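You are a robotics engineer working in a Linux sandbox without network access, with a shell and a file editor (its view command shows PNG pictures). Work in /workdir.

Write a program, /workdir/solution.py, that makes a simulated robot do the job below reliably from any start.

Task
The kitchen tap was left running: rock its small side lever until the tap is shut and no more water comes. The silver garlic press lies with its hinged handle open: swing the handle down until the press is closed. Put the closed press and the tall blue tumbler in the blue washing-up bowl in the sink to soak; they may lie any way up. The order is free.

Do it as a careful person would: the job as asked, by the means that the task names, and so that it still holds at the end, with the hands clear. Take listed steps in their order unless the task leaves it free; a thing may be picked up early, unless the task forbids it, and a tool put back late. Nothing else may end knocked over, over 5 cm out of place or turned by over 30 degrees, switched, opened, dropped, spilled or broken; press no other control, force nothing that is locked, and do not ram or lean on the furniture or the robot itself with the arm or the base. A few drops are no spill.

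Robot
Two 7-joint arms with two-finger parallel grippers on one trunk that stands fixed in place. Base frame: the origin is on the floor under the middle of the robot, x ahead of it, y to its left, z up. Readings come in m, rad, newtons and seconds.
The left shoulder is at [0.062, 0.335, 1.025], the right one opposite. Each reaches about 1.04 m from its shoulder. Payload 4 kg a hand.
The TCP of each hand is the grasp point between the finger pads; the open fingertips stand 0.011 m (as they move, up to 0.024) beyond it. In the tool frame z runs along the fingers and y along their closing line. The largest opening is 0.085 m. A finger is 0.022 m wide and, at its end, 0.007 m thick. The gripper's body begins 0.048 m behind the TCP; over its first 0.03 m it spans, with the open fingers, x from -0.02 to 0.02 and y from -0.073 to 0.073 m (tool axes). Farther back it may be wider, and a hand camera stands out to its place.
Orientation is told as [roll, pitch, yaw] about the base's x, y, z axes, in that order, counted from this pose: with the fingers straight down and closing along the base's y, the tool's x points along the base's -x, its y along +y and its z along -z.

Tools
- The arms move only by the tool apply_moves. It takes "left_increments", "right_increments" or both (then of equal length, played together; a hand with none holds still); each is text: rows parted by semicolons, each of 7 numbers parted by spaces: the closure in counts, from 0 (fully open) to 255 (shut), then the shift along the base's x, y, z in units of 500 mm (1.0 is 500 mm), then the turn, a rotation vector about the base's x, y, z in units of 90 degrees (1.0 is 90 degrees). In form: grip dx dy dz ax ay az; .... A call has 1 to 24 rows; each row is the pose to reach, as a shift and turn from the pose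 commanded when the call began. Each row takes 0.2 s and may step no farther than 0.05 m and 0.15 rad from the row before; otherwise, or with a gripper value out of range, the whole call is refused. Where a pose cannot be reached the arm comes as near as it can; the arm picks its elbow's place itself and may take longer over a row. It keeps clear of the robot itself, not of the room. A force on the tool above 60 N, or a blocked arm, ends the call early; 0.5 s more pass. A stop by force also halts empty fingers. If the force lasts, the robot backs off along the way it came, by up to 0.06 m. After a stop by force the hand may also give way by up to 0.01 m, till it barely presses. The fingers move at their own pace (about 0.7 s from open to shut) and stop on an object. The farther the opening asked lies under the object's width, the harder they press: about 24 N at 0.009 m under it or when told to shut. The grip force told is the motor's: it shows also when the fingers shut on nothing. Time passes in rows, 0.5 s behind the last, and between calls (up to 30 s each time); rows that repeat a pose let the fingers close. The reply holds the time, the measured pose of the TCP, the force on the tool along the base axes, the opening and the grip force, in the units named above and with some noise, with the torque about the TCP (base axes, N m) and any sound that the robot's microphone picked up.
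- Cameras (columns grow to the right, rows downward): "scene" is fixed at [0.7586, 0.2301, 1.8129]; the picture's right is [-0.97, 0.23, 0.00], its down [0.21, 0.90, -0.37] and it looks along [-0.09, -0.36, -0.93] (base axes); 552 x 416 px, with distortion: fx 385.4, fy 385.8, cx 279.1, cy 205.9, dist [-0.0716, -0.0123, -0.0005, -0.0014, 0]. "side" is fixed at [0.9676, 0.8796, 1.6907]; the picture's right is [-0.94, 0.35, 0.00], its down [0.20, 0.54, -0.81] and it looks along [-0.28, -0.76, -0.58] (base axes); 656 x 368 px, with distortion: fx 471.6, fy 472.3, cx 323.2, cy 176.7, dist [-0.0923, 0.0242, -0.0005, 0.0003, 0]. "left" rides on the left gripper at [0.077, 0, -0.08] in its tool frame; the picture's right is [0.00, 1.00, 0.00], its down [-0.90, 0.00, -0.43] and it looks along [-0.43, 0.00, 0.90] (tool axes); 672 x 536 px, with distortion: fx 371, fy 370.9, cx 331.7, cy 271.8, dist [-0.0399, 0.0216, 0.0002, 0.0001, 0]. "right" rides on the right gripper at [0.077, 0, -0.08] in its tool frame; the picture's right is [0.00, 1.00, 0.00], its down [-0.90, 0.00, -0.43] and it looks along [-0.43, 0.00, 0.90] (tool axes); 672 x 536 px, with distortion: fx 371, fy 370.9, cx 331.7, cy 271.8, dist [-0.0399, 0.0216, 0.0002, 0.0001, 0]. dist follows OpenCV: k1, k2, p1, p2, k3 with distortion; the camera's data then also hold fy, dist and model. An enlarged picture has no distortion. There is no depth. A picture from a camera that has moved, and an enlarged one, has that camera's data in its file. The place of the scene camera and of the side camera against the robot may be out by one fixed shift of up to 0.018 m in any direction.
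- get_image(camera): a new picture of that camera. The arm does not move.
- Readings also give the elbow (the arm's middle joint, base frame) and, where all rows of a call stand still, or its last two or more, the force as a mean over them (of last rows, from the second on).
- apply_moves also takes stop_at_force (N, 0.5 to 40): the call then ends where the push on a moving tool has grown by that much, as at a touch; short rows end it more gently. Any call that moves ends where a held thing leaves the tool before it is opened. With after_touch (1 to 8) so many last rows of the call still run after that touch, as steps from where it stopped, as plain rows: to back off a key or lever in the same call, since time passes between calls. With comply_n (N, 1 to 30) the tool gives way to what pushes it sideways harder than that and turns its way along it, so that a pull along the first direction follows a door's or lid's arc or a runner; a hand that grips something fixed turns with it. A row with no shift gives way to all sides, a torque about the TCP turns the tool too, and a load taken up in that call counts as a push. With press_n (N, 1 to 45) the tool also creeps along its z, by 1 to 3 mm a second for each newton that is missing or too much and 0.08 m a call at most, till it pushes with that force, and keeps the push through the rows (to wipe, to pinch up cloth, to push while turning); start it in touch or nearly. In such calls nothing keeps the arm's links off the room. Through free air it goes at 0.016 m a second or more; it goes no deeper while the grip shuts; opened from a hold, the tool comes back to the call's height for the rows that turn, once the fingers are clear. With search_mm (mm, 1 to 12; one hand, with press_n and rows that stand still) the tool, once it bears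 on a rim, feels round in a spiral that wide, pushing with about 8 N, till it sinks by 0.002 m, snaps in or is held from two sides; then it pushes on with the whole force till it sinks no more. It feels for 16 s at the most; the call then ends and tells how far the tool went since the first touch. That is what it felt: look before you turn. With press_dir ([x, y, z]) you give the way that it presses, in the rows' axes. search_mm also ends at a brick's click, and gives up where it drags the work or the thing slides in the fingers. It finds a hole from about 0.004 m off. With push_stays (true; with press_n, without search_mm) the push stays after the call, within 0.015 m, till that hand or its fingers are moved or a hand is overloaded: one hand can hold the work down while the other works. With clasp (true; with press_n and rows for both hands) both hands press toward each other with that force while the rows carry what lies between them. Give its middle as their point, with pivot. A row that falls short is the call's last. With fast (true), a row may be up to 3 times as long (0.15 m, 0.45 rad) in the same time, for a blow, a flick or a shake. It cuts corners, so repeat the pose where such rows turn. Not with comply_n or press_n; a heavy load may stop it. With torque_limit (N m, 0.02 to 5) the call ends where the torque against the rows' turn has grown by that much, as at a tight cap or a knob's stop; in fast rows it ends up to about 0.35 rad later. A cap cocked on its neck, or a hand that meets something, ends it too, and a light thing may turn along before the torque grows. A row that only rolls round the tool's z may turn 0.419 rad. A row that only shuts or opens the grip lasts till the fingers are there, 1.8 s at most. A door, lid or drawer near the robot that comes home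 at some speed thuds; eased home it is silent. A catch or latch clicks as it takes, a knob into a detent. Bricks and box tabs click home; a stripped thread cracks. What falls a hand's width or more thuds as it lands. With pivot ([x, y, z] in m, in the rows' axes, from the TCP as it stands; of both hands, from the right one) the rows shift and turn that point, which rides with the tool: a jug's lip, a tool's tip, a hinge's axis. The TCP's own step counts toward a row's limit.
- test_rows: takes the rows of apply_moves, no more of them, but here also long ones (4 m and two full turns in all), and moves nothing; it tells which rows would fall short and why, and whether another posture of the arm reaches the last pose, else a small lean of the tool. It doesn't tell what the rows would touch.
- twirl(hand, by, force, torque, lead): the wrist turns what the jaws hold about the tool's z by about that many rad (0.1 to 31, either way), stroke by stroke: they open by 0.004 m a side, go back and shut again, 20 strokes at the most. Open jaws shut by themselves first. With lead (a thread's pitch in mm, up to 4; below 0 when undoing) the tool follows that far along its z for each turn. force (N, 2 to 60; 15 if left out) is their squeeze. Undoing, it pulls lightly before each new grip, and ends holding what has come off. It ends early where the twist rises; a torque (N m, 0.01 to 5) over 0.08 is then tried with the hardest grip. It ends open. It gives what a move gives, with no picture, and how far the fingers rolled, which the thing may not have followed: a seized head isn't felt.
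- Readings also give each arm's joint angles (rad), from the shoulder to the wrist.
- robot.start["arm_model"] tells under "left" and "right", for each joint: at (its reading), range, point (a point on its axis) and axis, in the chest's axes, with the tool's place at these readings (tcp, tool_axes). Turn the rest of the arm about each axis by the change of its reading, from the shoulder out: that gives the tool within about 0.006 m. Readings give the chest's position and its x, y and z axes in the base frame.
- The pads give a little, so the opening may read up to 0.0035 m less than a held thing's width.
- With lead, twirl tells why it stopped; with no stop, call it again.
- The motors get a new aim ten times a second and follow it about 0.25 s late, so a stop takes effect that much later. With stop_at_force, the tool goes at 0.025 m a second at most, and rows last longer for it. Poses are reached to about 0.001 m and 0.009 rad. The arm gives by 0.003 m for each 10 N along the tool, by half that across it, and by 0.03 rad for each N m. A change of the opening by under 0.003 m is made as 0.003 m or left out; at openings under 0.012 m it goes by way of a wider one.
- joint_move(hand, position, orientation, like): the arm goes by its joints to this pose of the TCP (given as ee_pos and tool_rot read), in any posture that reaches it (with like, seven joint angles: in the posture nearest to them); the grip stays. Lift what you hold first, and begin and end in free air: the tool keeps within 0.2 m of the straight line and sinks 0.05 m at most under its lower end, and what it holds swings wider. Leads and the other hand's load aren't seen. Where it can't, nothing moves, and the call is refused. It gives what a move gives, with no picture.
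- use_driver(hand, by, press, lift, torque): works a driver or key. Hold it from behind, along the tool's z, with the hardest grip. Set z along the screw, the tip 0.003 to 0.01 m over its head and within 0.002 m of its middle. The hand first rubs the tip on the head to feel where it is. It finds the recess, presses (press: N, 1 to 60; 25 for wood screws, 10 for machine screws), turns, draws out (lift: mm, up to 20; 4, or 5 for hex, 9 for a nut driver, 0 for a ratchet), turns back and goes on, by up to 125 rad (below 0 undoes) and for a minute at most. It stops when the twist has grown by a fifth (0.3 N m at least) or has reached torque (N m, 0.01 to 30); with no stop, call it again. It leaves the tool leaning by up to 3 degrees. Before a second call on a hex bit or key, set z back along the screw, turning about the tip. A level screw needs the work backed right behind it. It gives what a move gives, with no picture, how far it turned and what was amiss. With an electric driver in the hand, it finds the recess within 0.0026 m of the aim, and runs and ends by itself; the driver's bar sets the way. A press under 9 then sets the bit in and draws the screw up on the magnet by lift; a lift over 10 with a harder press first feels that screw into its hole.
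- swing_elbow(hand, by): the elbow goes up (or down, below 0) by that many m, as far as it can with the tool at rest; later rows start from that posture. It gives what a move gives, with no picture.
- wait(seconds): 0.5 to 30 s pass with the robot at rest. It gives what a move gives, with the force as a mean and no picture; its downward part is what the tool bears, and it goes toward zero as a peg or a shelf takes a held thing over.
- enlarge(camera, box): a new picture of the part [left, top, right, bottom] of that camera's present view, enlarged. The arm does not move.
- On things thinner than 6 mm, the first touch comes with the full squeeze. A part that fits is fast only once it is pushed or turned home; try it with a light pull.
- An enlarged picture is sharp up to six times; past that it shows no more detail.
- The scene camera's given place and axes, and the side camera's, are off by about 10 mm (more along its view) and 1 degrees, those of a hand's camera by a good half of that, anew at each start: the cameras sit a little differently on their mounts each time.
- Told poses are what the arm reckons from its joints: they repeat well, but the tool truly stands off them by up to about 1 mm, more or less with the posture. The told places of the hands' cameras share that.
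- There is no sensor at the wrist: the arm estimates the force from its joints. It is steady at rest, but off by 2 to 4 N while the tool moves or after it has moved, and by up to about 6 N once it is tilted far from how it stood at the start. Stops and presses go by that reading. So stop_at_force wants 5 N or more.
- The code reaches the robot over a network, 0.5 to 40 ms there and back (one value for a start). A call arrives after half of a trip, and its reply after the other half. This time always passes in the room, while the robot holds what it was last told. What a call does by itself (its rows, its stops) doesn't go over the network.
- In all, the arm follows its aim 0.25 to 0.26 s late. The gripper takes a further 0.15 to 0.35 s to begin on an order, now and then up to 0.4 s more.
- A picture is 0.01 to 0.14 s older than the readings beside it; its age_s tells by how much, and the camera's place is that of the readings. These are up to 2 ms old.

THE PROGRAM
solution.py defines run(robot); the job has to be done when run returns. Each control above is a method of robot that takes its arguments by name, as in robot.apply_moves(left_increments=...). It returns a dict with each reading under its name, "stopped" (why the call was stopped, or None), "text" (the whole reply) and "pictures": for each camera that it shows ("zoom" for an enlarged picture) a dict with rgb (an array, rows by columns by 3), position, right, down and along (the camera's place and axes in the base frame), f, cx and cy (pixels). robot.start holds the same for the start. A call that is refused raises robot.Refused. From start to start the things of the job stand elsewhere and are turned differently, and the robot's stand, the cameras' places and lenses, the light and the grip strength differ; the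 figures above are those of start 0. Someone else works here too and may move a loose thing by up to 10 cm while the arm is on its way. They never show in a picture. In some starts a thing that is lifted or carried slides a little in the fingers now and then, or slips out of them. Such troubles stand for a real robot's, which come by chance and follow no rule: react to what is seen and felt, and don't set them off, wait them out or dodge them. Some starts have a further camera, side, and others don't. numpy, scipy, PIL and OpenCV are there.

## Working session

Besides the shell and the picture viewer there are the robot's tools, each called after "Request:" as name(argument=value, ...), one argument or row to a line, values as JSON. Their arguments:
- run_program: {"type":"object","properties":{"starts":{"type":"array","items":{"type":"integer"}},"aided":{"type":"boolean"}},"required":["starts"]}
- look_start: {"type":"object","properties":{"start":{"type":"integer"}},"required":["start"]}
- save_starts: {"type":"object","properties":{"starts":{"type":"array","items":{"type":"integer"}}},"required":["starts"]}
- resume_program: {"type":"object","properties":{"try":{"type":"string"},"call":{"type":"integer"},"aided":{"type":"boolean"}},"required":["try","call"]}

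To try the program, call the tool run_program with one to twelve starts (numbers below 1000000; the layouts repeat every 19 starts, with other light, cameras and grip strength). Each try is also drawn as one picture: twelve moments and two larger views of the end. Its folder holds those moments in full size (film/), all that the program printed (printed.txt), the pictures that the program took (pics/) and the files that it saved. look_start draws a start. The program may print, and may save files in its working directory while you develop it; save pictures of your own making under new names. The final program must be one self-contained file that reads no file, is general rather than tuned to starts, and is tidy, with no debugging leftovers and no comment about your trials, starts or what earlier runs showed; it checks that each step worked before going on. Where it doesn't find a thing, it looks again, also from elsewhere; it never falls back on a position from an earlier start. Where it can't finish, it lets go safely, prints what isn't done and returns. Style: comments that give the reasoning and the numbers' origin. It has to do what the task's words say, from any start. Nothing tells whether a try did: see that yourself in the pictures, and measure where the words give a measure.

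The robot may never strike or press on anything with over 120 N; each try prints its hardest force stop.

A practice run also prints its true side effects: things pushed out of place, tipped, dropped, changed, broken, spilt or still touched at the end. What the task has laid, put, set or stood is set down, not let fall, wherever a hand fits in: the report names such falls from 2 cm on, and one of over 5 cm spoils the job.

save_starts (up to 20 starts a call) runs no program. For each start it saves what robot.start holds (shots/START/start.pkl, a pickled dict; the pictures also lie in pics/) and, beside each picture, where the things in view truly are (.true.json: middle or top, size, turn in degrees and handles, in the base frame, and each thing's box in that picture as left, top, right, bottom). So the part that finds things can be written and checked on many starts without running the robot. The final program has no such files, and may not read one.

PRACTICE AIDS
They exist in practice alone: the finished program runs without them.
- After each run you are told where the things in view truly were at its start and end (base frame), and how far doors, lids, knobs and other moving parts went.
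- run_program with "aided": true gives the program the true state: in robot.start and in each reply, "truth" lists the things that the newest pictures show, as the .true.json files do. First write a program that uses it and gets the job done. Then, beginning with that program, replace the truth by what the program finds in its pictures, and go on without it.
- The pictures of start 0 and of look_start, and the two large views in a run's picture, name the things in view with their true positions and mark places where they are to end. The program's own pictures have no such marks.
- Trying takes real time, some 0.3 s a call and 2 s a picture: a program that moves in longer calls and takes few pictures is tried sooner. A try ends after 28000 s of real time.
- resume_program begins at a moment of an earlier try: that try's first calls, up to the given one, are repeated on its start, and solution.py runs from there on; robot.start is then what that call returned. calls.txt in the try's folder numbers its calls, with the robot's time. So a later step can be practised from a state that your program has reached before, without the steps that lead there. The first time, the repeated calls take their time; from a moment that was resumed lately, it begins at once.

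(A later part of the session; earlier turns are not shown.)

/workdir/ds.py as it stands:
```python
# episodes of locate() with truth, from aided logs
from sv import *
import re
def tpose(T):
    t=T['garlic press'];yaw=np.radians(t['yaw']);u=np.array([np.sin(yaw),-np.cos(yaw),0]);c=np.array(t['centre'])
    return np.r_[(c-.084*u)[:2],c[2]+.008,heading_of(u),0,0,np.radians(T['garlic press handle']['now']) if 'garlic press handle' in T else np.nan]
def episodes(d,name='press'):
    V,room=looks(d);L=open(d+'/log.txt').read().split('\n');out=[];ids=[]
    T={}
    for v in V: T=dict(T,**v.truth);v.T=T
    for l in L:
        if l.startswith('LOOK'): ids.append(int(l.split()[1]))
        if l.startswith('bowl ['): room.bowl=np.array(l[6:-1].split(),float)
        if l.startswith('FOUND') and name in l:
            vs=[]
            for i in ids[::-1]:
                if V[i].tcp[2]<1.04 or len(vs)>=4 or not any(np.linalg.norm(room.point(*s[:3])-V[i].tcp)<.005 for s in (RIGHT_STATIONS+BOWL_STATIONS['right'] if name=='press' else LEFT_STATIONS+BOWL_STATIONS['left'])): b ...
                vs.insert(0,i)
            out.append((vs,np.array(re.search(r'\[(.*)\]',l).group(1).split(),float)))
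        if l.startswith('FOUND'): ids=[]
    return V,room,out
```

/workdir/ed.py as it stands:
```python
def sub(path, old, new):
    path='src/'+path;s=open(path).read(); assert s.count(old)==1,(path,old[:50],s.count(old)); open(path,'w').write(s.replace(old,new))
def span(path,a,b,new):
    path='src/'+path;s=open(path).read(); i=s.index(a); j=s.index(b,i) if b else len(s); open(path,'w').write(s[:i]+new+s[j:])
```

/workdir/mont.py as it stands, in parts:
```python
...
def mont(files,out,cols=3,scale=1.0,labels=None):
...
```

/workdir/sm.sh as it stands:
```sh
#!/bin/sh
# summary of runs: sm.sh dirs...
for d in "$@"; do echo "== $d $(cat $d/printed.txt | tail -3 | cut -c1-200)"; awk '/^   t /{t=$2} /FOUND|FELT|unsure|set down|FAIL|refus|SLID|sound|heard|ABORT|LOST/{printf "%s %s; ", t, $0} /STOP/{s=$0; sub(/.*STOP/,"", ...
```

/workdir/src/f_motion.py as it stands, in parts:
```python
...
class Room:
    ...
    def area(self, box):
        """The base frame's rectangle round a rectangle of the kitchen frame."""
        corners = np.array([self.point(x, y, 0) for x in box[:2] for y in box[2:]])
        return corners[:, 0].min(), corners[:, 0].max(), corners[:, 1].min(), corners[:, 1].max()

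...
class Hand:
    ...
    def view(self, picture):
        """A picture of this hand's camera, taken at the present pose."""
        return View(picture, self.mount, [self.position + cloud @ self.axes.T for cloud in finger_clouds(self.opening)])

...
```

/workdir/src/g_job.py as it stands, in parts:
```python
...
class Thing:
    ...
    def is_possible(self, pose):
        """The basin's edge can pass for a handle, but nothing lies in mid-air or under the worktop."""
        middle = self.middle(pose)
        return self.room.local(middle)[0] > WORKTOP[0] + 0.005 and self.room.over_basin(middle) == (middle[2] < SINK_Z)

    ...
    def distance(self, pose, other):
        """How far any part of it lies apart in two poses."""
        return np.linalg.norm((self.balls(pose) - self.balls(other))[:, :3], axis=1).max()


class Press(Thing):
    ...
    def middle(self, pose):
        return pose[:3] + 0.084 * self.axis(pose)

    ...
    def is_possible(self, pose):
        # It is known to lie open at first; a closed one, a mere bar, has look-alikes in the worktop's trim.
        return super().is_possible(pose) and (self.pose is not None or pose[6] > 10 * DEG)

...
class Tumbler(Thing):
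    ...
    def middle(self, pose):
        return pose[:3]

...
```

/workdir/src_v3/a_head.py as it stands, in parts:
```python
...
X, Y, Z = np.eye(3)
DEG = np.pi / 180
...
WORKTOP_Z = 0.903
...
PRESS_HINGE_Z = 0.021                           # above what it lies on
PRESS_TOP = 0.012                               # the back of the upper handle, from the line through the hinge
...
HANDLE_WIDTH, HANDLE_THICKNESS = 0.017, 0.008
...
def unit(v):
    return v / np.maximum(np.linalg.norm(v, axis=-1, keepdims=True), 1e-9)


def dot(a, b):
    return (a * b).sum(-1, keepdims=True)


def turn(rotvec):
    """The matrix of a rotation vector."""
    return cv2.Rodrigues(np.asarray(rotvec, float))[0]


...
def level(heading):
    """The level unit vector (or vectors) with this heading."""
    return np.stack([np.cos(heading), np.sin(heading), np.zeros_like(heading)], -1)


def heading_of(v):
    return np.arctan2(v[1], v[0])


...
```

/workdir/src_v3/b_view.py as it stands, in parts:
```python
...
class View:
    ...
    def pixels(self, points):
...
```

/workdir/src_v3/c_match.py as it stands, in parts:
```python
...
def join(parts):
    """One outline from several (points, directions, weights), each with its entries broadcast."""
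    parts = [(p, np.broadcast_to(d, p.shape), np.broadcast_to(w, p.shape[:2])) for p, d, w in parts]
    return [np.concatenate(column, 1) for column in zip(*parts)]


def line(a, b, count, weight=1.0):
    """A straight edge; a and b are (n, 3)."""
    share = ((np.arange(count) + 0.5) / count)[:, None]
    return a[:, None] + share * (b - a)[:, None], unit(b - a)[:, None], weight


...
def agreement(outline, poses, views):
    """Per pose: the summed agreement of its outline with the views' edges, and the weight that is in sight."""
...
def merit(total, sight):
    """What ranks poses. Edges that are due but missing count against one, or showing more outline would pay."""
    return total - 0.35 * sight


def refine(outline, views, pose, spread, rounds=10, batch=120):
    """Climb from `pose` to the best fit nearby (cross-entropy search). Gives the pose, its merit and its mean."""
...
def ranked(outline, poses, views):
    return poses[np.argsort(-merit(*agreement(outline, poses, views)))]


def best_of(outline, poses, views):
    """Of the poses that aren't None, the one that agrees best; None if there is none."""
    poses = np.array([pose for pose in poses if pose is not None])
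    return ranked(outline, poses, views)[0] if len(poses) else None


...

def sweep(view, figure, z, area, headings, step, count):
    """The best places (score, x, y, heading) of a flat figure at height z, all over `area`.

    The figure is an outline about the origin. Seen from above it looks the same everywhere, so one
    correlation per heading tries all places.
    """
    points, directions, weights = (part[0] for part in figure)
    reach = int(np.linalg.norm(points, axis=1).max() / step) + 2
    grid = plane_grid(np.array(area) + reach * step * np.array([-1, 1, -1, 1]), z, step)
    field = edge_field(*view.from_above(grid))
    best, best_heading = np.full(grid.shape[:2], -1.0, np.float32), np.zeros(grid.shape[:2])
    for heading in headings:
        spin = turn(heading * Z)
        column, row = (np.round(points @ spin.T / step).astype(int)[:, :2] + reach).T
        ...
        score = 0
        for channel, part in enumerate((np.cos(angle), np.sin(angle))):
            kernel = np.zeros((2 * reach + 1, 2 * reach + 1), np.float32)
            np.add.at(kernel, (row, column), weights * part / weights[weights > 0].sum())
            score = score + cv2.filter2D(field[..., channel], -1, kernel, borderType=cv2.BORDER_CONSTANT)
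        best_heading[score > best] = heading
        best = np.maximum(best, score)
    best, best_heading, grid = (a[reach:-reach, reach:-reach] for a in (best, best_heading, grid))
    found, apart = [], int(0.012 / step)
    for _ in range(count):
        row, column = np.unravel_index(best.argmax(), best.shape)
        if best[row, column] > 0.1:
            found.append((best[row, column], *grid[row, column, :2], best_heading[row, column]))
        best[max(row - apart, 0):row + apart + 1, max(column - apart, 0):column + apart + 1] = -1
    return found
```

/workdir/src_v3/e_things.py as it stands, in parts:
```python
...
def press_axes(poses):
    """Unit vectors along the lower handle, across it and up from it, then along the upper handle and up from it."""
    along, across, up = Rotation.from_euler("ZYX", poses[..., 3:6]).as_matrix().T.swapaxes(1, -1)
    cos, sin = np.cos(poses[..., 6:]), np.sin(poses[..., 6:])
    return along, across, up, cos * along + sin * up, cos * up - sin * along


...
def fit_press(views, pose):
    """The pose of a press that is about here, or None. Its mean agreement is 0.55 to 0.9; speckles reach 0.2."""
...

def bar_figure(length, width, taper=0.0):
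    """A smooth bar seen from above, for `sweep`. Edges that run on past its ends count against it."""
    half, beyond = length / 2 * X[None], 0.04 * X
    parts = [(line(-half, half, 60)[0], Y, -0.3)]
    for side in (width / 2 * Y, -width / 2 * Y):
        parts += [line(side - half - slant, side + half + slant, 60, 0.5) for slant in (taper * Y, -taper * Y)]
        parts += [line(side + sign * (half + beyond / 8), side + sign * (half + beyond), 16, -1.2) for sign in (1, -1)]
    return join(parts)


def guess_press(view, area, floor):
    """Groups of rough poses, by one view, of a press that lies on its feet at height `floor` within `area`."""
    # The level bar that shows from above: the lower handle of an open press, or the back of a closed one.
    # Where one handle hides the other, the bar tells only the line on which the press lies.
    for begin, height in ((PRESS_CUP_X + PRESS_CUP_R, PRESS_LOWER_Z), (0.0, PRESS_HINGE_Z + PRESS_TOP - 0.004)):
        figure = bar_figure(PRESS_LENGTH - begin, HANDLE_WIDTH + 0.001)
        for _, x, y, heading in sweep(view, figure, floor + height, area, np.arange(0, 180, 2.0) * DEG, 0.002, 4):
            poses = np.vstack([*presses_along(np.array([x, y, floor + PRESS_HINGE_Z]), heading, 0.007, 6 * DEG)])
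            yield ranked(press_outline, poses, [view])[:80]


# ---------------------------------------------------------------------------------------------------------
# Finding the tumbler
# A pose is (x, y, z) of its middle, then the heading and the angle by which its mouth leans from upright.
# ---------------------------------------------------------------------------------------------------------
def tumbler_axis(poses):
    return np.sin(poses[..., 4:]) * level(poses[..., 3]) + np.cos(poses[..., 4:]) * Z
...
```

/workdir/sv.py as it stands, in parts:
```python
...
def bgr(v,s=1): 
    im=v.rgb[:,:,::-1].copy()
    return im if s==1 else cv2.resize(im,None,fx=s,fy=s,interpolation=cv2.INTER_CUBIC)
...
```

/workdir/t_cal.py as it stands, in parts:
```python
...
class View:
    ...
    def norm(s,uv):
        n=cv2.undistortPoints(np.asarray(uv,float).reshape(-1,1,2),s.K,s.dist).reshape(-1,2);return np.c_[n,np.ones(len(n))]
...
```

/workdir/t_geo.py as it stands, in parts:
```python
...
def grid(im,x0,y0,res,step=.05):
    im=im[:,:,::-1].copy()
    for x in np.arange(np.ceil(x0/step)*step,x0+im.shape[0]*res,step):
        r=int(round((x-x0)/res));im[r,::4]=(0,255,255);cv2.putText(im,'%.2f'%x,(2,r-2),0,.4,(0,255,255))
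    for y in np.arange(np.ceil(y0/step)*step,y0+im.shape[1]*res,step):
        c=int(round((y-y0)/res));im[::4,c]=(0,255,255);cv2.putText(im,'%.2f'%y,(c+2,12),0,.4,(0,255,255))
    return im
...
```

Request:
run_program(
  starts=[13,14,15,16,17,18,2,11],
  aided=true,
)

```text
start 13: the program ran to its end; ended at 374 s after 160 calls; force stops 0; side effects: none; picture: runs/019_start13/film.png
truly, at the start (base frame, m): kitchen tap middle [0.948, -0.101, 0.965], turned to 14.0 degrees (shut 0.0, open 40.0); garlic press handle middle [0.57, -0.284, 0.988], turned to 59.9 degrees (shut 0.0, open 115.0); garlic press middle [0.588, -0.334, 0.916], turned 20.0 degrees; washing-up bowl middle [0.785, 0.065, 0.798], turned 180.0 degrees; tall tumbler middle [0.511, 0.446, 1.003], turned 125.0 degrees; floral tea towel middle [0.585, -0.522, 1.213], its own corners [[0.584, -0.535, 1.485], [0.655, -0.552, 1.194], [0.596, -0.524, 0.989], [0.491, -0.556, 1.106]], 11% lying open; small pot holder middle [0.576, -0.544, 1.361], its own corners [[0.575, -0.545, 1.424], [0.522, -0.529, 1.361], [0.577, -0.541, 1.301], [0.631, -0.542, 1.363]], 34% lying open
truly, at the end (base frame, m): kitchen tap middle [0.942, -0.101, 0.958], turned to -0.0 degrees (shut 0.0, open 40.0); garlic press handle middle [0.772, 0.058, 0.764], turned to -0.0 degrees (shut 0.0, open 115.0); garlic press middle [0.783, 0.065, 0.751], turned 118.0 degrees; washing-up bowl middle [0.785, 0.065, 0.798], turned 180.0 degrees; tall tumbler middle [0.78, 0.063, 0.803], turned 177.0 degrees; floral tea towel middle [0.585, -0.522, 1.213], its own corners [[0.584, -0.535, 1.485], [0.655, -0.552, 1.194], [0.596, -0.524, 0.989], [0.491, -0.556, 1.106]], 11% lying open; small pot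 holder middle [0.576, -0.544, 1.361], its own corners [[0.575, -0.545, 1.424], [0.522, -0.529, 1.361], [0.577, -0.541, 1.301], [0.631, -0.542, 1.363]], 34% lying open; marker pen middle [0.427, -0.702, 1.239], turned -90.0 degrees; mug middle [0.717, 0.48, 0.952], turned 140.0 degrees; pot holder middle [0.769, -0.532, 1.402], its own corners [[0.769, -0.535, 1.487], [0.708, -0.506, 1.397], [0.772, -0.548, 1.323], [0.821, -0.493, 1.397]], 40% lying open; sponge middle [0.798, -0.382, 1.008]
truly, parts that move: kitchen tap turns from 0 (shut) to 40 (open) degrees: 14 at the start, -0 to 14 on the way, -0 at the end; garlic press handle turns from 0 (shut) to 115 (open) degrees: 59.9 at the start, -0 to 59.9 on the way, -0 at the end; hand soap bottle pump slides from 0 (shut) to 14 (open) mm: -0 at the start, -0 to -0 on the way, -0 at the end; dish soap bottle pump slides from 0 (shut) to 14 (open) mm: -0 at the start, -0 to -0 on the way, -0 at the end

start 14: the program ran to its end; ended at 407 s after 181 calls; force stops 0; side effects: none; picture: runs/019_start14/film.png
truly, at the start (base frame, m): kitchen tap middle [0.948, -0.101, 0.965], turned to 14.0 degrees (shut 0.0, open 40.0); garlic press handle middle [0.546, -0.223, 0.988], turned to 59.9 degrees (shut 0.0, open 115.0); garlic press middle [0.575, -0.267, 0.916], turned 33.0 degrees; washing-up bowl middle [0.785, 0.065, 0.798], turned 180.0 degrees; tall tumbler middle [0.543, 0.459, 1.003], turned 114.0 degrees; floral tea towel middle [0.585, -0.522, 1.213], its own corners [[0.584, -0.535, 1.485], [0.655, -0.552, 1.194], [0.596, -0.524, 0.989], [0.491, -0.556, 1.106]], 11% lying open
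truly, at the end (base frame, m): kitchen tap middle [0.942, -0.101, 0.958], turned to -0.0 degrees (shut 0.0, open 40.0); garlic press handle middle [0.775, 0.054, 0.764], turned to -0.0 degrees (shut 0.0, open 115.0); garlic press middle [0.787, 0.06, 0.751], turned 118.0 degrees; washing-up bowl middle [0.785, 0.065, 0.798], turned 180.0 degrees; tall tumbler middle [0.781, 0.066, 0.803], turned 56.0 degrees; floral tea towel middle [0.585, -0.522, 1.213], its own corners [[0.584, -0.535, 1.485], [0.655, -0.552, 1.194], [0.596, -0.524, 0.989], [0.491, -0.556, 1.106]], 11% lying open; mug middle [0.717, 0.48, 0.952], turned 140.0 degrees; pot holder middle [0.769, -0.532, 1.402], its own corners [[0.769, -0.535, 1.487], [0.708, -0.506, 1.397], [0.772, -0.548, 1.323], [0.821, -0.493, 1.397]], 40% lying open; sponge middle [0.798, -0.382, 1.008]
truly, parts that move: kitchen tap turns from 0 (shut) to 40 (open) degrees: 14 at the start, -0 to 14 on the way, -0 at the end; garlic press handle turns from 0 (shut) to 115 (open) degrees: 59.9 at the start, -0 to 59.9 on the way, -0 at the end; hand soap bottle pump slides from 0 (shut) to 14 (open) mm: -0 at the start, -0 to -0 on the way, -0 at the end; dish soap bottle pump slides from 0 (shut) to 14 (open) mm: -0 at the start, -0 to -0 on the way, -0 at the end

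start 15: the program ran to its end; ended at 371 s after 153 calls; force stops 0; side effects: none; picture: runs/019_start15/film.png
truly, at the start (base frame, m): kitchen tap middle [0.948, -0.201, 0.965], turned to 14.0 degrees (shut 0.0, open 40.0); garlic press handle middle [0.583, -0.458, 0.988], turned to 59.9 degrees (shut 0.0, open 115.0); garlic press middle [0.54, -0.428, 0.916], turned -125.0 degrees; washing-up bowl middle [0.785, -0.035, 0.798], turned 180.0 degrees; tall tumbler middle [0.553, 0.423, 1.003], turned 148.0 degrees; floral tea towel middle [0.585, -0.622, 1.213], its own corners [[0.584, -0.635, 1.485], [0.655, -0.652, 1.194], [0.596, -0.624, 0.989], [0.491, -0.656, 1.106]], 11% lying open
truly, at the end (base frame, m): kitchen tap middle [0.942, -0.201, 0.958], turned to -0.0 degrees (shut 0.0, open 40.0); garlic press handle middle [0.797, -0.029, 0.764], turned to -0.0 degrees (shut 0.0, open 115.0); garlic press middle [0.785, -0.034, 0.751], turned -68.0 degrees; washing-up bowl middle [0.785, -0.035, 0.798], turned 180.0 degrees; tall tumbler middle [0.78, -0.036, 0.803], turned 136.0 degrees; floral tea towel middle [0.585, -0.622, 1.213], its own corners [[0.584, -0.635, 1.485], [0.655, -0.652, 1.194], [0.596, -0.624, 0.989], [0.491, -0.656, 1.106]], 11% lying open; small pot holder middle [0.576, -0.644, 1.361], its own corners [[0.575, -0.645, 1.424], [0.522, -0.629, 1.361], [0.577, -0.641, 1.301], [0.631, -0.642, 1.363]], 34% lying open; mug middle [0.717, 0.38, 0.952], turned 140.0 degrees
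truly, parts that move: kitchen tap turns from 0 (shut) to 40 (open) degrees: 14 at the start, -0 to 14 on the way, -0 at the end; garlic press handle turns from 0 (shut) to 115 (open) degrees: 59.9 at the start, -0 to 59.9 on the way, -0 at the end; hand soap bottle pump slides from 0 (shut) to 14 (open) mm: -0 at the start, -0 to -0 on the way, -0 at the end; dish soap bottle pump slides from 0 (shut) to 14 (open) mm: -0 at the start, -0 to -0 on the way, -0 at the end

start 16: the program ran to its end; ended at 348 s after 152 calls; force stops 0; side effects: none; picture: runs/019_start16/film.png
truly, at the start (base frame, m): kitchen tap middle [0.948, -0.101, 0.965], turned to 14.0 degrees (shut 0.0, open 40.0); garlic press handle middle [0.562, -0.222, 0.988], turned to 59.9 degrees (shut 0.0, open 115.0); garlic press middle [0.614, -0.211, 0.916], turned 102.0 degrees; washing-up bowl middle [0.785, 0.065, 0.798], turned 180.0 degrees; tall tumbler middle [0.531, 0.435, 1.003], turned -89.0 degrees
truly, at the end (base frame, m): kitchen tap middle [0.942, -0.101, 0.958], turned to -0.0 degrees (shut 0.0, open 40.0); garlic press handle middle [0.771, 0.058, 0.764], turned to -0.0 degrees (shut 0.0, open 115.0); garlic press middle [0.783, 0.064, 0.751], turned 119.0 degrees; washing-up bowl middle [0.785, 0.065, 0.798], turned 180.0 degrees; tall tumbler middle [0.781, 0.063, 0.801], turned 150.0 degrees; floral tea towel middle [0.585, -0.522, 1.213], its own corners [[0.584, -0.535, 1.485], [0.655, -0.552, 1.194], [0.596, -0.524, 0.989], [0.491, -0.556, 1.106]], 11% lying open; mug middle [0.717, 0.48, 0.952], turned 140.0 degrees; pot holder middle [0.769, -0.532, 1.402], its own corners [[0.769, -0.535, 1.487], [0.708, -0.506, 1.397], [0.772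, -0.548, 1.323], [0.821, -0.493, 1.397]], 40% lying open; sponge middle [0.798, -0.382, 1.008]
truly, parts that move: kitchen tap turns from 0 (shut) to 40 (open) degrees: 14 at the start, -0 to 14 on the way, -0 at the end; garlic press handle turns from 0 (shut) to 115 (open) degrees: 59.9 at the start, -0 to 59.9 on the way, -0 at the end; hand soap bottle pump slides from 0 (shut) to 14 (open) mm: -0 at the start, -0 to -0 on the way, -0 at the end; dish soap bottle pump slides from 0 (shut) to 14 (open) mm: -0 at the start, -0 to -0 on the way, -0 at the end

start 17: the program ran to its end; ended at 328 s after 127 calls; force stops 0; side effects: none; picture: runs/019_start17/film.png
truly, at the start (base frame, m): kitchen tap middle [0.948, -0.101, 0.965], turned to 14.0 degrees (shut 0.0, open 40.0); garlic press handle middle [0.519, -0.263, 0.988], turned to 59.9 degrees (shut 0.0, open 115.0); garlic press middle [0.516, -0.315, 0.916], turned -3.0 degrees; washing-up bowl middle [0.785, 0.065, 0.798], turned 180.0 degrees; tall tumbler middle [0.543, 0.385, 1.003], turned -15.0 degrees; floral tea towel middle [0.585, -0.522, 1.213], its own corners [[0.584, -0.535, 1.485], [0.655, -0.552, 1.194], [0.596, -0.524, 0.989], [0.491, -0.556, 1.106]], 11% lying open; small pot holder middle [0.576, -0.544, 1.361], its own corners [[0.575, -0.545, 1.424], [0.522, -0.529, 1.361], [0.577, -0.541, 1.301], [0.631, -0.542, 1.363]], 34% lying open
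truly, at the end (base frame, m): kitchen tap middle [0.942, -0.101, 0.958], turned to -0.0 degrees (shut 0.0, open 40.0); garlic press handle middle [0.519, -0.263, 0.988], turned to 59.9 degrees (shut 0.0, open 115.0); garlic press middle [0.516, -0.315, 0.916], turned -3.0 degrees; washing-up bowl middle [0.785, 0.065, 0.798], turned 180.0 degrees; tall tumbler middle [0.782, 0.064, 0.769], turned 166.0 degrees; floral tea towel middle [0.585, -0.522, 1.213], its own corners [[0.584, -0.535, 1.485], [0.655, -0.552, 1.194], [0.596, -0.524, 0.989], [0.491, -0.556, 1.106]], 11% lying open; small pot holder middle [0.576, -0.544, 1.361], its own corners [[0.575, -0.545, 1.424], [0.522, -0.529, 1.361], [0.577, -0.541, 1.301], [0.631, -0.542, 1.363]], 34% lying open; mug middle [0.717, 0.48, 0.952], turned 140.0 degrees; pot holder middle [0.769, -0.532, 1.402], its own corners [[0.769, -0.535, 1.487], [0.708, -0.506, 1.397], [0.772, -0.548, 1.323], [0.821, -0.493, 1.397]], 40% lying open; sponge middle [0.798, -0.382, 1.008]
truly, parts that move: kitchen tap turns from 0 (shut) to 40 (open) degrees: 14 at the start, -0 to 14 on the way, -0 at the end; garlic press handle turns from 0 (shut) to 115 (open) degrees: 59.9 at the start, 59.9 to 59.9 on the way, 59.9 at the end; hand soap bottle pump slides from 0 (shut) to 14 (open) mm: -0 at the start, -0 to -0 on the way, -0 at the end; dish soap bottle pump slides from 0 (shut) to 14 (open) mm: -0 at the start, -0 to -0 on the way, -0 at the end
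Not done: closing the garlic press and putting it in the bowl, because the garlic press was not found.

start 18: the program ran to its end; ended at 361 s after 151 calls; force stops 0; side effects: none; picture: runs/019_start18/film.png
truly, at the start (base frame, m): kitchen tap middle [0.948, -0.201, 0.965], turned to 14.0 degrees (shut 0.0, open 40.0); garlic press handle middle [0.648, -0.295, 0.987], turned to 59.5 degrees (shut 0.0, open 115.0); garlic press middle [0.652, -0.347, 0.916], turned 4.0 degrees; washing-up bowl middle [0.785, -0.035, 0.798], turned 180.0 degrees; tall tumbler middle [0.562, 0.149, 1.003], turned 88.0 degrees; floral tea towel middle [0.585, -0.622, 1.213], its own corners [[0.584, -0.635, 1.485], [0.655, -0.652, 1.194], [0.596, -0.624, 0.989], [0.491, -0.656, 1.106]], 11% lying open
truly, at the end (base frame, m): kitchen tap middle [0.942, -0.201, 0.958], turned to -0.0 degrees (shut 0.0, open 40.0); garlic press handle middle [0.771, -0.043, 0.764], turned to -0.0 degrees (shut 0.0, open 115.0); garlic press middle [0.783, -0.038, 0.751], turned 112.0 degrees; washing-up bowl middle [0.785, -0.035, 0.798], turned 180.0 degrees; tall tumbler middle [0.784, -0.034, 0.803], turned 169.0 degrees; floral tea towel middle [0.585, -0.622, 1.213], its own corners [[0.584, -0.635, 1.485], [0.655, -0.652, 1.194], [0.596, -0.624, 0.989], [0.491, -0.656, 1.106]], 11% lying open; small pot holder middle [0.576, -0.644, 1.361], its own corners [[0.575, -0.645, 1.424], [0.522, -0.629, 1.361], [0.577, -0.641, 1.301], [0.631, -0.642, 1.363]], 34% lying open; mug middle [0.717, 0.38, 0.952], turned 140.0 degrees
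truly, parts that move: kitchen tap turns from 0 (shut) to 40 (open) degrees: 14 at the start, -0 to 14 on the way, -0 at the end; garlic press handle turns from 0 (shut) to 115 (open) degrees: 59.5 at the start, -0 to 59.5 on the way, -0 at the end; hand soap bottle pump slides from 0 (shut) to 14 (open) mm: -0 at the start, -0 to -0 on the way, -0 at the end; dish soap bottle pump slides from 0 (shut) to 14 (open) mm: -0 at the start, -0 to -0 on the way, -0 at the end

start 2: the program ran to its end; ended at 586 s after 239 calls; force stops 0; side effects: none; picture: runs/019_start2/film.png
truly, at the start (base frame, m): kitchen tap middle [0.948, -0.201, 0.965], turned to 14.0 degrees (shut 0.0, open 40.0); garlic press handle middle [0.551, -0.496, 0.988], turned to 59.9 degrees (shut 0.0, open 115.0); garlic press middle [0.586, -0.457, 0.916], turned 138.0 degrees; washing-up bowl middle [0.785, -0.035, 0.798], turned 180.0 degrees; tall tumbler middle [0.526, 0.313, 1.003], turned -28.0 degrees
truly, at the end (base frame, m): kitchen tap middle [0.942, -0.201, 0.958], turned to -0.0 degrees (shut 0.0, open 40.0); garlic press handle middle [0.798, -0.029, 0.764], turned to -0.0 degrees (shut 0.0, open 115.0); garlic press middle [0.786, -0.034, 0.751], turned -68.0 degrees; washing-up bowl middle [0.785, -0.035, 0.798], turned 180.0 degrees; tall tumbler middle [0.787, -0.034, 0.801], turned 164.0 degrees; floral tea towel middle [0.585, -0.622, 1.213], its own corners [[0.584, -0.635, 1.485], [0.655, -0.652, 1.194], [0.596, -0.624, 0.989], [0.491, -0.656, 1.106]], 11% lying open; small pot holder middle [0.576, -0.644, 1.361], its own corners [[0.575, -0.645, 1.424], [0.522, -0.629, 1.361], [0.577, -0.641, 1.301], [0.631, -0.642, 1.363]],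 34% lying open; mug middle [0.717, 0.38, 0.952], turned 140.0 degrees
truly, parts that move: kitchen tap turns from 0 (shut) to 40 (open) degrees: 14 at the start, -0 to 14 on the way, -0 at the end; garlic press handle turns from 0 (shut) to 115 (open) degrees: 59.9 at the start, -0 to 59.9 on the way, -0 at the end; hand soap bottle pump slides from 0 (shut) to 14 (open) mm: -0 at the start, -0 to -0 on the way, -0 at the end; dish soap bottle pump slides from 0 (shut) to 14 (open) mm: -0 at the start, -0 to -0 on the way, -0 at the end

start 11: the program ran to its end; ended at 385 s after 162 calls; force stops 0; side effects: none; picture: runs/019_start11/film.png
truly, at the start (base frame, m): kitchen tap middle [0.948, -0.101, 0.965], turned to 14.0 degrees (shut 0.0, open 40.0); garlic press handle middle [0.505, -0.274, 0.988], turned to 59.9 degrees (shut 0.0, open 115.0); garlic press middle [0.501, -0.326, 0.916], turned -5.0 degrees; washing-up bowl middle [0.785, 0.065, 0.798], turned 180.0 degrees; tall tumbler middle [0.564, 0.499, 1.003], turned 98.0 degrees; floral tea towel middle [0.585, -0.522, 1.213], its own corners [[0.584, -0.535, 1.485], [0.655, -0.552, 1.194], [0.596, -0.524, 0.989], [0.491, -0.556, 1.106]], 11% lying open
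truly, at the end (base frame, m): kitchen tap middle [0.942, -0.101, 0.958], turned to -0.0 degrees (shut 0.0, open 40.0); garlic press handle middle [0.772, 0.057, 0.764], turned to -0.0 degrees (shut 0.0, open 115.0); garlic press middle [0.783, 0.063, 0.751], turned 118.0 degrees; washing-up bowl middle [0.785, 0.065, 0.798], turned 180.0 degrees; tall tumbler middle [0.789, 0.062, 0.803], turned 177.0 degrees; floral tea towel middle [0.585, -0.522, 1.213], its own corners [[0.584, -0.535, 1.485], [0.655, -0.552, 1.194], [0.596, -0.524, 0.989], [0.491, -0.556, 1.106]], 11% lying open; small pot holder middle [0.576, -0.544, 1.361], its own corners [[0.575, -0.545, 1.424], [0.522, -0.529, 1.361], [0.577, -0.541, 1.301], [0.631, -0.542, 1.363]], 34% lying open; magnetic list board middle [0.43, -0.702, 1.21], turned -90.0 degrees; mug middle [0.717, 0.48, 0.952], turned 140.0 degrees; pot holder middle [0.769, -0.532, 1.402], its own corners [[0.769, -0.535, 1.487], [0.708, -0.506, 1.397], [0.772, -0.548, 1.323], [0.821, -0.493, 1.397]], 40% lying open; sponge middle [0.798, -0.382, 1.008]
truly, parts that move: kitchen tap turns from 0 (shut) to 40 (open) degrees: 14 at the start, -0 to 14 on the way, -0 at the end; garlic press handle turns from 0 (shut) to 115 (open) degrees: 59.9 at the start, -0 to 59.9 on the way, -0 at the end; hand soap bottle pump slides from 0 (shut) to 14 (open) mm: -0 at the start, -0 to -0 on the way, -0 at the end; dish soap bottle pump slides from 0 (shut) to 14 (open) mm: -0 at the start, -0 to -0 on the way, -0 at the end; sink cupboard door turns from 0 (shut) to 95 (open) degrees: 0 at the start, 0 to 0 on the way, 0 at the end
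```

```bash
cd /workdir; ./sm.sh runs/019_start{13,14,15,16,18,2,11}; grep -n "fit press" runs/019_start17/log.txt | head -30 | cut -c1-120; grep LOOK runs/019_start17/log.txt | head -20 | cut -c1-20 | tr '\n' ' '
```

```text
== runs/019_start13 
65.5 tumbler [0.510 0.448 1.003 ]; 83.8 r STOP F; 109.7 press [ 0.560 -0.256 0.924 5.042 1.062]; 131.7 r STOP F; 131.7 FELT True 0.012; 157.9 press [ 0.561 -0.256 0.924 5.045 0. ]; 219.4 r STOP F; 219.4 set down [-0.001 -0.000 0.003]; 230.4 TRAVEL FAILED [0.691 0.121 1.1 ]; 236.9 press [0.714 0.025 0.759 0.504 0.005]; 263.5 tumbler [0.511 0.446 1.003 ]; 310.3 SLID [ 1.910 -2.695 4.468] [-0.453 0.188 0.192] 0.75; 343.3 l STOP F; 343.3 set down [-0.005 0.003 0.004]; 362.2 tumbler [0.782 0.064 0.806 1.482 1.573]; 
== runs/019_start14 
65.7 tumbler [0.542 0.456 1.003 ]; 83.8 r STOP F; 111.1 press [ 0.530 -0.196 0.924 5.279 1.040]; 135.2 r STOP F; 135.2 FELT True 0.011; 156.6 press [ 0.528 -0.195 0.924 5.287 0. ]; 200.8 press [ 0.610 -0.242 0.924 5.331 0. ]; 263.4 r STOP F; 263.4 set down [-0.000 -0.000 -0.000]; 280.7 press [0.712 0.023 0.759 0.503 0.006]; 306.8 tumbler [0.542 0.456 1.003 ]; 377.4 l STOP F; 377.4 set down [-0.005 0.001 0.005 ]; 395.8 tumbler [0.780 0.066 0.803 4.108 1.550]; 
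== runs/019_start15 
65.7 tumbler [0.554 0.421 1.003 ]; 84.1 r STOP F; 112.0 press [ 0.608 -0.476 0.924 2.527 1.047]; 136.4 r STOP F; 136.4 FELT True 0.010; 165.5 press [ 0.607 -0.476 0.924 2.529 0.006]; 223.2 r STOP F; 223.2 set down [-0.000 0.000 0.002]; 240.7 press [0.864 0.000 0.759 3.531 0.052]; 265.9 tumbler [0.554 0.422 1.003 ]; 339.9 l STOP F; 339.9 set down [-0.005 0.002 0.006]; 358.9 tumbler [ 0.780 -0.035 0.806 3.983 1.524]; 
== runs/019_start16 
66.6 tumbler [0.532 0.437 1.003 ]; 84.5 r STOP F; 110.4 press [ 0.531 -0.228 0.924 0.211 1.070]; 132.0 r STOP F; 132.0 FELT True 0.010; 153.4 press [ 0.532 -0.228 0.924 0.214 0. ]; 204.6 r STOP F; 204.6 set down [-0.001 -0.000 -0.000]; 220.7 press [0.707 0.024 0.759 0.494 0. ]; 246.8 tumbler [0.532 0.437 1.003 ]; 317.5 l STOP F; 317.5 set down [-0.005 0.001 0.008 ]; 336.1 tumbler [0.781 0.062 0.803 4.109 1.566]; 
== runs/019_start18 
65.4 tumbler [0.562 0.149 1.003 ]; 112.6 press [ 0.644 -0.262 0.924 4.792 1.032]; 135.0 r STOP F; 135.0 FELT True 0.011; 158.3 press [ 0.645 -0.265 0.924 4.788 0. ]; 220.5 r STOP F; 220.5 set down [-0.001 -0.000 0.000]; 237.8 press [ 0.705 -0.069 0.759 0.378 0. ]; 263.1 tumbler [0.563 0.148 1.003 ]; 331.2 l STOP F; 331.2 set down [-0.005 0.003 0.006]; 348.5 tumbler [ 0.783 -0.032 0.804 1.373 1.544]; 
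== runs/019_start2 
66.4 tumbler [0.523 0.312 1.003 ]; 84.5 r STOP F; 111.9 press [ 0.531 -0.520 0.924 0.850 1.045]; 133.8 r STOP F; 133.8 FELT True 0.012; 158.0 press [ 0.530 -0.519 0.924 0.836 0. ]; 192.8 r STOP stopped in row 3 (right hand): the held thing left the tool; the commanded pose is now the; 220.9 press [ 0.570 -0.452 0.924 1.488 0. ]; 242.2 r STOP F; 242.2 FELT True 0.011; 267.7 press [ 0.570 -0.451 0.924 1.487 0. ]; 297.9 r STOP stopped in row 3 (right hand): the held thing left the tool; the commanded pose is now the; 325.7 press [ 0.589 -0.428 0.924 1.689 0. ]; 347.7 r STOP F; 347.7 FELT True 0.011; 373.8 press [ 0.589 -0.429 0.924 1.686 0. ]; 434.2 r STOP F; 434.2 set down [0.001 0.000 0.001]; 452.2 press [ 0.866 -0.001 0.759 3.519 0.015]; 469.2 refused it found no way there; nothing moved; 469.2 TRAVEL FAILED [0.507 0.352 1.25 ]; 473.5 tumbler [0.524 0.312 1.003 ]; 556.7 l STOP F; 556.7 set down [-0.005 0.002 0.007]; 574.3 tumbler [ 0.787 -0.033 0.805 1.362 1.549 ]; 
== runs/019_start11 
65.7 tumbler [0.563 0.497 1.003 ]; 84.5 r STOP F; 119.2 press [ 0.507 -0.243 0.924 4.635 1.061 ]; 143.3 r STOP F; 143.3 FELT True 0.010; 168.4 press [ 0.507 -0.242 0.924 4.639 0. ]; 232.1 r STOP F; 232.1 set down [-0.001 -0.001 0.006]; 248.7 press [0.710 0.024 0.759 0.480 0.008]; 274.7 tumbler [0.564 0.497 1.003 ]; 353.7 l STOP F; 353.7 set down [-0.005 0.002 0.004]; 372.7 tumbler [0.790 0.063 0.803 1.483 1.571]; 
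LOOK 0 r | tap 14.0  LOOK 1 r LOOK 2 r LOOK 3 l LOOK 4 l LOOK 5 l LOOK 6 l LOOK 7 l LOOK 8 l LOOK 9 r LOOK 10 r | tap -0.0 LOOK 11 r LOOK 12 r LOOK 13 r LOOK 14 r LOOK 15 r LOOK 16 r LOOK 17 r LOOK 18 r LOOK 19 r 
```

```bash
cd /workdir && cat > t29.py <<'EOF'
from ds import *
d=sys.argv[1];V,room,E=episodes(d);ims=[]
for i in map(int,sys.argv[2:]):
    v=V[i];tp=tpose(v.T)
    r=refine(press_outline,[v],tp,(.002,.002,0,.01,0,0,.01))
    print(i,tp,np.divide(*agreement(press_outline,tp[None],[v])),r)
    ims.append(bgr(v));
mont(ims,'view/s.png',3,.9)
EOF
python t29.py runs/019_start17 11 12 13 14 15 16; sed -n 1,12p runs/019_start17/log.txt | cut -c1-140
```

```text
11 [ 0.5204 -0.2311  0.924  -1.6232  0.      0.      1.0455] [0.5024] (array([ 0.5197, -0.2291,  0.924 , -1.6161,  0.    ,  0.    ,  1.0682]), np.float64(35.98713547755484), np.float64(0.6428015090978273))
12 [ 0.5204 -0.2311  0.924  -1.6232  0.      0.      1.0455] [0.6706] (array([ 0.519 , -0.2289,  0.924 , -1.6052,  0.    ,  0.    ,  1.0218]), np.float64(43.796401547076584), np.float64(0.7450626778030869))
13 [ 0.5204 -0.2311  0.924  -1.6232  0.      0.      1.0455] [0.3859] (array([ 0.5227, -0.2279,  0.924 , -1.6375,  0.    ,  0.    ,  1.0535]), np.float64(16.019789093452502), np.float64(0.747139980431302))
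14 [ 0.5204 -0.2311  0.924  -1.6232  0.      0.      1.0455] [0.5648] (array([ 0.519 , -0.2303,  0.924 , -1.6173,  0.    ,  0.    ,  1.0076]), np.float64(40.790746923372744), np.float64(0.6724564974179663))
15 [ 0.5204 -0.2311  0.924  -1.6232  0.      0.      1.0455] [nan] (array([ 0.5204, -0.2311,  0.924 , -1.6232,  0.    ,  0.    ,  1.0455]), np.float64(0.0), np.float64(0.0))
16 [ 0.5204 -0.2311  0.924  -1.6232  0.      0.      1.0455] [nan] (array([ 0.5204, -0.2311,  0.924 , -1.6232,  0.    ,  0.    ,  1.0455]), np.float64(0.0), np.float64(0.0))
   t 0.0 left [0.3581 0.1144 1.1766] w 0.0853 [0. 0. 0.] [ 0.5  0.1 -0.1  1.3  0.   1.7  2.5] 
   t 0.0 right [ 0.3945 -0.236   1.1554] w 0.0853 [0. 0. 0.] [-0.8  0.4 -1.5  1.4  0.4  1.7  2.5] 
   t 8.1 left [0.4301 0.4199 1.24  ] w 0.0853 [-2. -2.  0.] [-0.3 -0.1  0.1  1.3 -0.1  1.5  0.3] 
   t 16.9 right [ 0.4852 -0.2364  1.1996] w 0.0853 [ 1. -2. -0.] [ 0.   0.  -0.3  1.5  0.1  1.3 -0.3] 
LOOK 0 r | tap 14.0 | handle 59.9 | press [0.516, -0.315, 0.916] -3.0 0 | bowl [0.785, 0.065, 0.798] 180.0 0 | tumbler [0.543, 0.385, 1.003]
   t 21.9 right [ 0.4859 -0.1571  1.1695] w 0.0853 [ 0. -4.  0.] [ 0.9  0.3  0.   1.4  0.8  1.6 -1.8] 
LOOK 1 r
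   t 27.2 right [ 0.6761 -0.1396  1.2201] w 0.0853 [ 3. -1.  0.] [ 0.3  0.3 -0.   1.2  0.1  0.9 -0.2] 
LOOK 2 r
frame [ 0.6164 -0.1186 -0.0127] [ 0.6389 -0.0975  0.0022] 0.87
bowl [0.7838 0.0643]
   t 32.8 right [ 0.4298 -0.3303  1.2398] w 0.0853 [ 1. -1. -1.] [ 0.1 -0.1  0.1  1.4  0.   1.5 -0. ] /workdir/t29.py:6: RuntimeWarning: invalid value encountered in divide
  print(i,tp,np.divide(*agreement(press_outline,tp[None],[v])),r)
```

View /workdir/view/s.png

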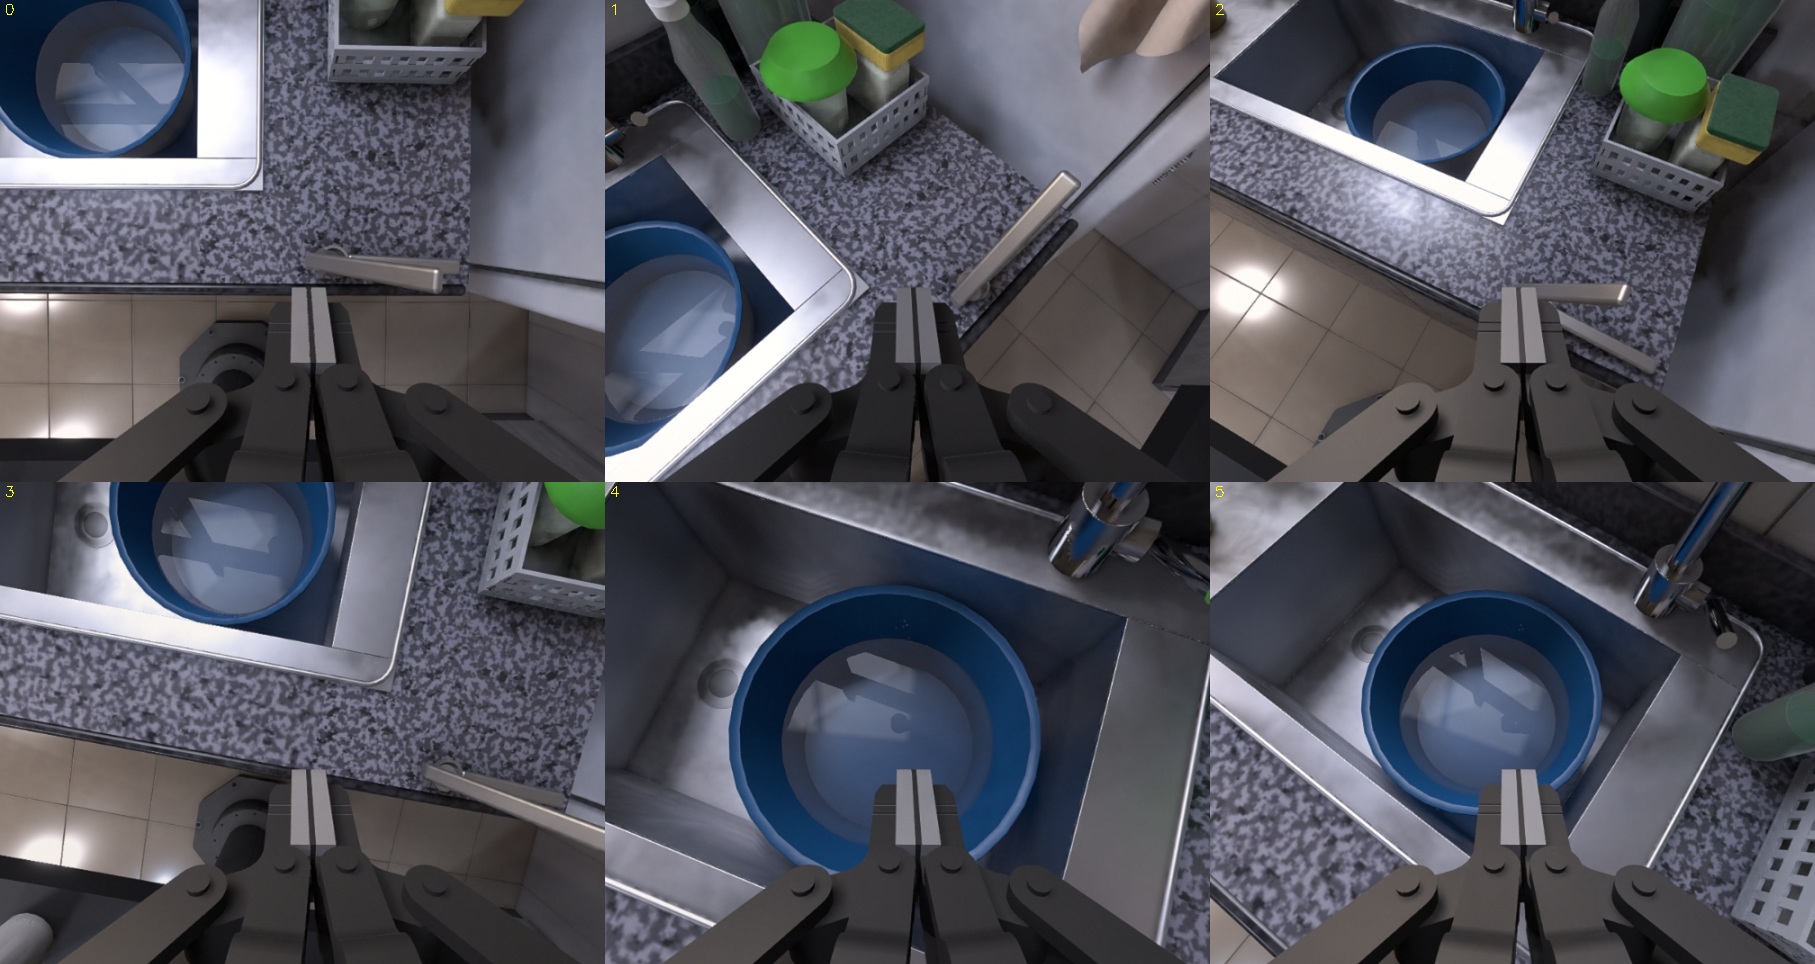

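```bash
cd /workdir && python - <<'EOF'
from ed import *
sub('c_match.py','''def sweep(view, figure, z, area, headings, step, count):
    """The best places (score, x, y, heading) of a flat figure at height z, all over `area`.

    The figure is an outline about the origin. Seen from above it looks the same everywhere, so one
    correlation per heading tries all places.
    """''','''def sweep(view, figure, z, area, headings, step, count, length=0.0):
    """The best places (score, x, y, heading) of a flat figure at height z, all over `area`.

    The figure is an outline about the origin. Seen from above it looks the same everywhere, so one
    correlation per heading tries all places. Places within `length` along one heading count as one.
    """''')
span('c_match.py','    found, apart = [], int','    return found','''    found = []
    for _ in range(count):
        place = np.unravel_index(best.argmax(), best.shape)
        if best[place] > 0.1:
            found.append((best[place], *grid[place][:2], best_heading[place]))
        offset = np.abs((grid - grid[place]) @ turn(best_heading[place] * Z))
        best[(offset[..., 0] < 0.013 + length) & (offset[..., 1] < 0.013)] = -1
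''')
span('e_things.py','def bar_figure(','def guess_press(','''def presses_rising(eye, middle, heading, hinge_z):
    """The poses of a press on its feet whose upper handle shows from `eye` on this level line."""
    foot = eye + (middle - eye) * (hinge_z - eye[2]) / (middle[2] - eye[2])
    rise = unit(eye - foot - level(heading) * dot(eye - foot, level(heading)))
    shift, slant = np.reshape(np.meshgrid(np.arange(-0.15, 0.151, 0.006), np.arange(6, 175, 4) * DEG), (2, -1, 1))
    upper = np.cos(slant) * level(heading) + np.sin(slant) * rise
    way, angle = heading_of(upper.T), np.arcsin(upper[:, 2])
    poses = np.c_[foot + shift * level(heading), way, 0 * way, 0 * way, angle]
    # Past upright, the handle leans back over the hinge.
    poses = np.vstack([poses, poses[angle > 65 * DEG] * [1, 1, 1, 1, 1, 1, -1] + [0, 0, 0, np.pi, 0, 0, np.pi]])
    poses[:, :2] -= (PRESS_TOP - HANDLE_THICKNESS / 2) * press_axes(poses)[4][:, :2]
    return poses


def bar_figure(length, width, taper=0.0, overrun=-1.2):
    """A smooth bar seen from above, for `sweep`. Edges that run on past its ends count with weight `overrun`."""
    half, beyond = length / 2 * X[None], 0.04 * X
    parts = [(line(-half, half, 60)[0], Y, -0.3)]
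    for side in (width / 2 * Y, -width / 2 * Y):
        parts += [line(side - half - slant, side + half + slant, 60, 0.5) for slant in (taper * Y, -taper * Y)]
        parts += [line(side + sign * (half + beyond / 8), side + sign * (half + beyond), 16, overrun) for sign in (1, -1)]
    return join(parts)


''')
sub('e_things.py','''            yield ranked(press_outline, poses, [view])[:80]
''','''            yield ranked(press_outline, poses, [view])[:80]
    # A raised handle can hide the lower one. It widens toward the camera, but a short piece of it is a bar too.
    figure = bar_figure(0.07, HANDLE_WIDTH + 0.001, 0.001, 0.0)
    for _, x, y, heading in sweep(view, figure, floor + 0.08, np.add(area, (-0.05, 0.05, -0.05, 0.05)),
                                  np.arange(0, 180, 3.0) * DEG, 0.002, 5, 0.1):
        poses = presses_rising(view.position, np.array([x, y, floor + 0.08]), heading, floor + PRESS_HINGE_Z)
        yield ranked(press_outline, poses, [view])[:80]
''')
EOF
cat > t30.py <<'EOF'
from ds import *
class H: pass
for d in sys.argv[1:]:
    V,room,E=episodes(d);h=H();h.room=room
    if d.endswith('019_start17'): E=[([11,12,13,14],None)]
    for ids,found in E[:1]:
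        vs=[V[i] for i in ids];tp=tpose(vs[-1].T);p=Press(h);row=[];t0=time.time()
        for v in vs:
            s=''
            for g in p.guess(v,room.area(p.worktop),WORKTOP_Z):
                st=best_of(press_outline,g,vs);r=fit_press(vs,st) if p.is_possible(st) else None
                s+='.' if r is None else '#' if p.distance(r,tp)<.012 else 'x'
            row.append(s[:8]+'|'+s[8:])
        print(d[5:].ljust(12),*row,'%.0fs'%(time.time()-t0),flush=True)
EOF
(python t30.py runs/019_start{17,13,14,15,16} runs/018_start6 > a.txt &  python t30.py runs/019_start{18,2,11} runs/018_start9 runs/017_start{3,5} > b.txt; wait); cat a.txt b.txt
```

```text
019_start17  ........|..#.. ........|..... ........|..... ........|#.... 19s
019_start13  .#......|..... x....##.|..... #xx....#|..... 13s
019_start14  ........|..... ........|..... ##......|#.... 12s
019_start15  xx......|..... x.......|..... .xx.....|..... 13s
019_start16  ........|..... ##......|..... ........|.#... 12s
018_start6   ##......|..... #.......|..... 8s
019_start18  ##.x....|..... ###.....|#.... ###.....|..... 13s
019_start2   ##.#....|..... ###.....|..... ###.....|.#... 13s
019_start11  ........|..... ...x....|#...x ........|..... #....x..|x.... 18s
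018_start9   ........|..... ........|..... 7sTraceback (most recent call last):
  File "/workdir/t30.py", line 7, in <module>
    vs=[V[i] for i in ids];tp=tpose(vs[-1].T);p=Press(h);row=[];t0=time.time()
                                    ~~^^^^
IndexError: list index out of range
```

```bash
cd /workdir && cat > t31.py <<'EOF'
from ds import *
ims=[]
for d,ids in (('runs/019_start17',[11,12,13,14]),('runs/019_start15',None),('runs/019_start14',None)):
    V,room,E=episodes(d);ids=ids or E[0][0];vs=[V[i] for i in ids];tp=tpose(vs[-1].T);area=room.area(Press.worktop);floor=WORKTOP_Z
    class H: pass
    h=H();h.room=room;p=Press(h)
    for v in vs:
        im=bgr(v);figure = bar_figure(0.07, HANDLE_WIDTH + 0.001, 0.001, 0.0);row=[]
        for k,(s, x, y, heading) in enumerate(sweep(v, figure, floor + 0.08, np.add(area, (-0.05, 0.05, -0.05, 0.05)),np.arange(0, 180, 3.0) * DEG, 0.002, 8, 0.1)):
            m=np.array([x,y,floor+.08]);a,b=v.pixels(np.array([m-.035*level(heading),m+.035*level(heading)])).astype(int)
            cv2.line(im,tuple(a),tuple(b),(0,255,0),1);cv2.putText(im,'%d %.2f'%(k,s),tuple(a),0,.5,(0,255,255),1)
            P=presses_rising(v.position,m,heading,floor+PRESS_HINGE_Z)
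            def pts(P):
                al,_,_,up,_=press_axes(P);return np.stack([P[:,:3],P[:,:3]+.17*al,P[:,:3]+.17*up],1)
            e=np.linalg.norm(pts(P)-pts(tp[None]),axis=2).max(1)
            if e.min()<.03:
                r=np.argsort(-merit(*agreement(press_outline,P,[v])));ra=np.argsort(-merit(*agreement(press_outline,P,vs)))
                row.append('bar%d min %.0f top80 %.0f top-all %.0f'%(k,1e3*e.min(),1e3*e[r[:80]].min(),1e3*e[ra[0]]))
        print(d,row);ims.append(im)
mont(ims,'view/s.png',4,.7)
EOF
python t31.py
```

```text
runs/019_start17 ['bar2 min 5 top80 5 top-all 6']
runs/019_start17 ['bar0 min 18 top80 32 top-all 106', 'bar1 min 19 top80 94 top-all 320']
runs/019_start17 []
runs/019_start17 ['bar0 min 7 top80 12 top-all 21', 'bar1 min 30 top80 90 top-all 283']
runs/019_start15 []
runs/019_start15 []
runs/019_start15 []
runs/019_start14 []
runs/019_start14 []
runs/019_start14 ['bar0 min 6 top80 6 top-all 6']
```

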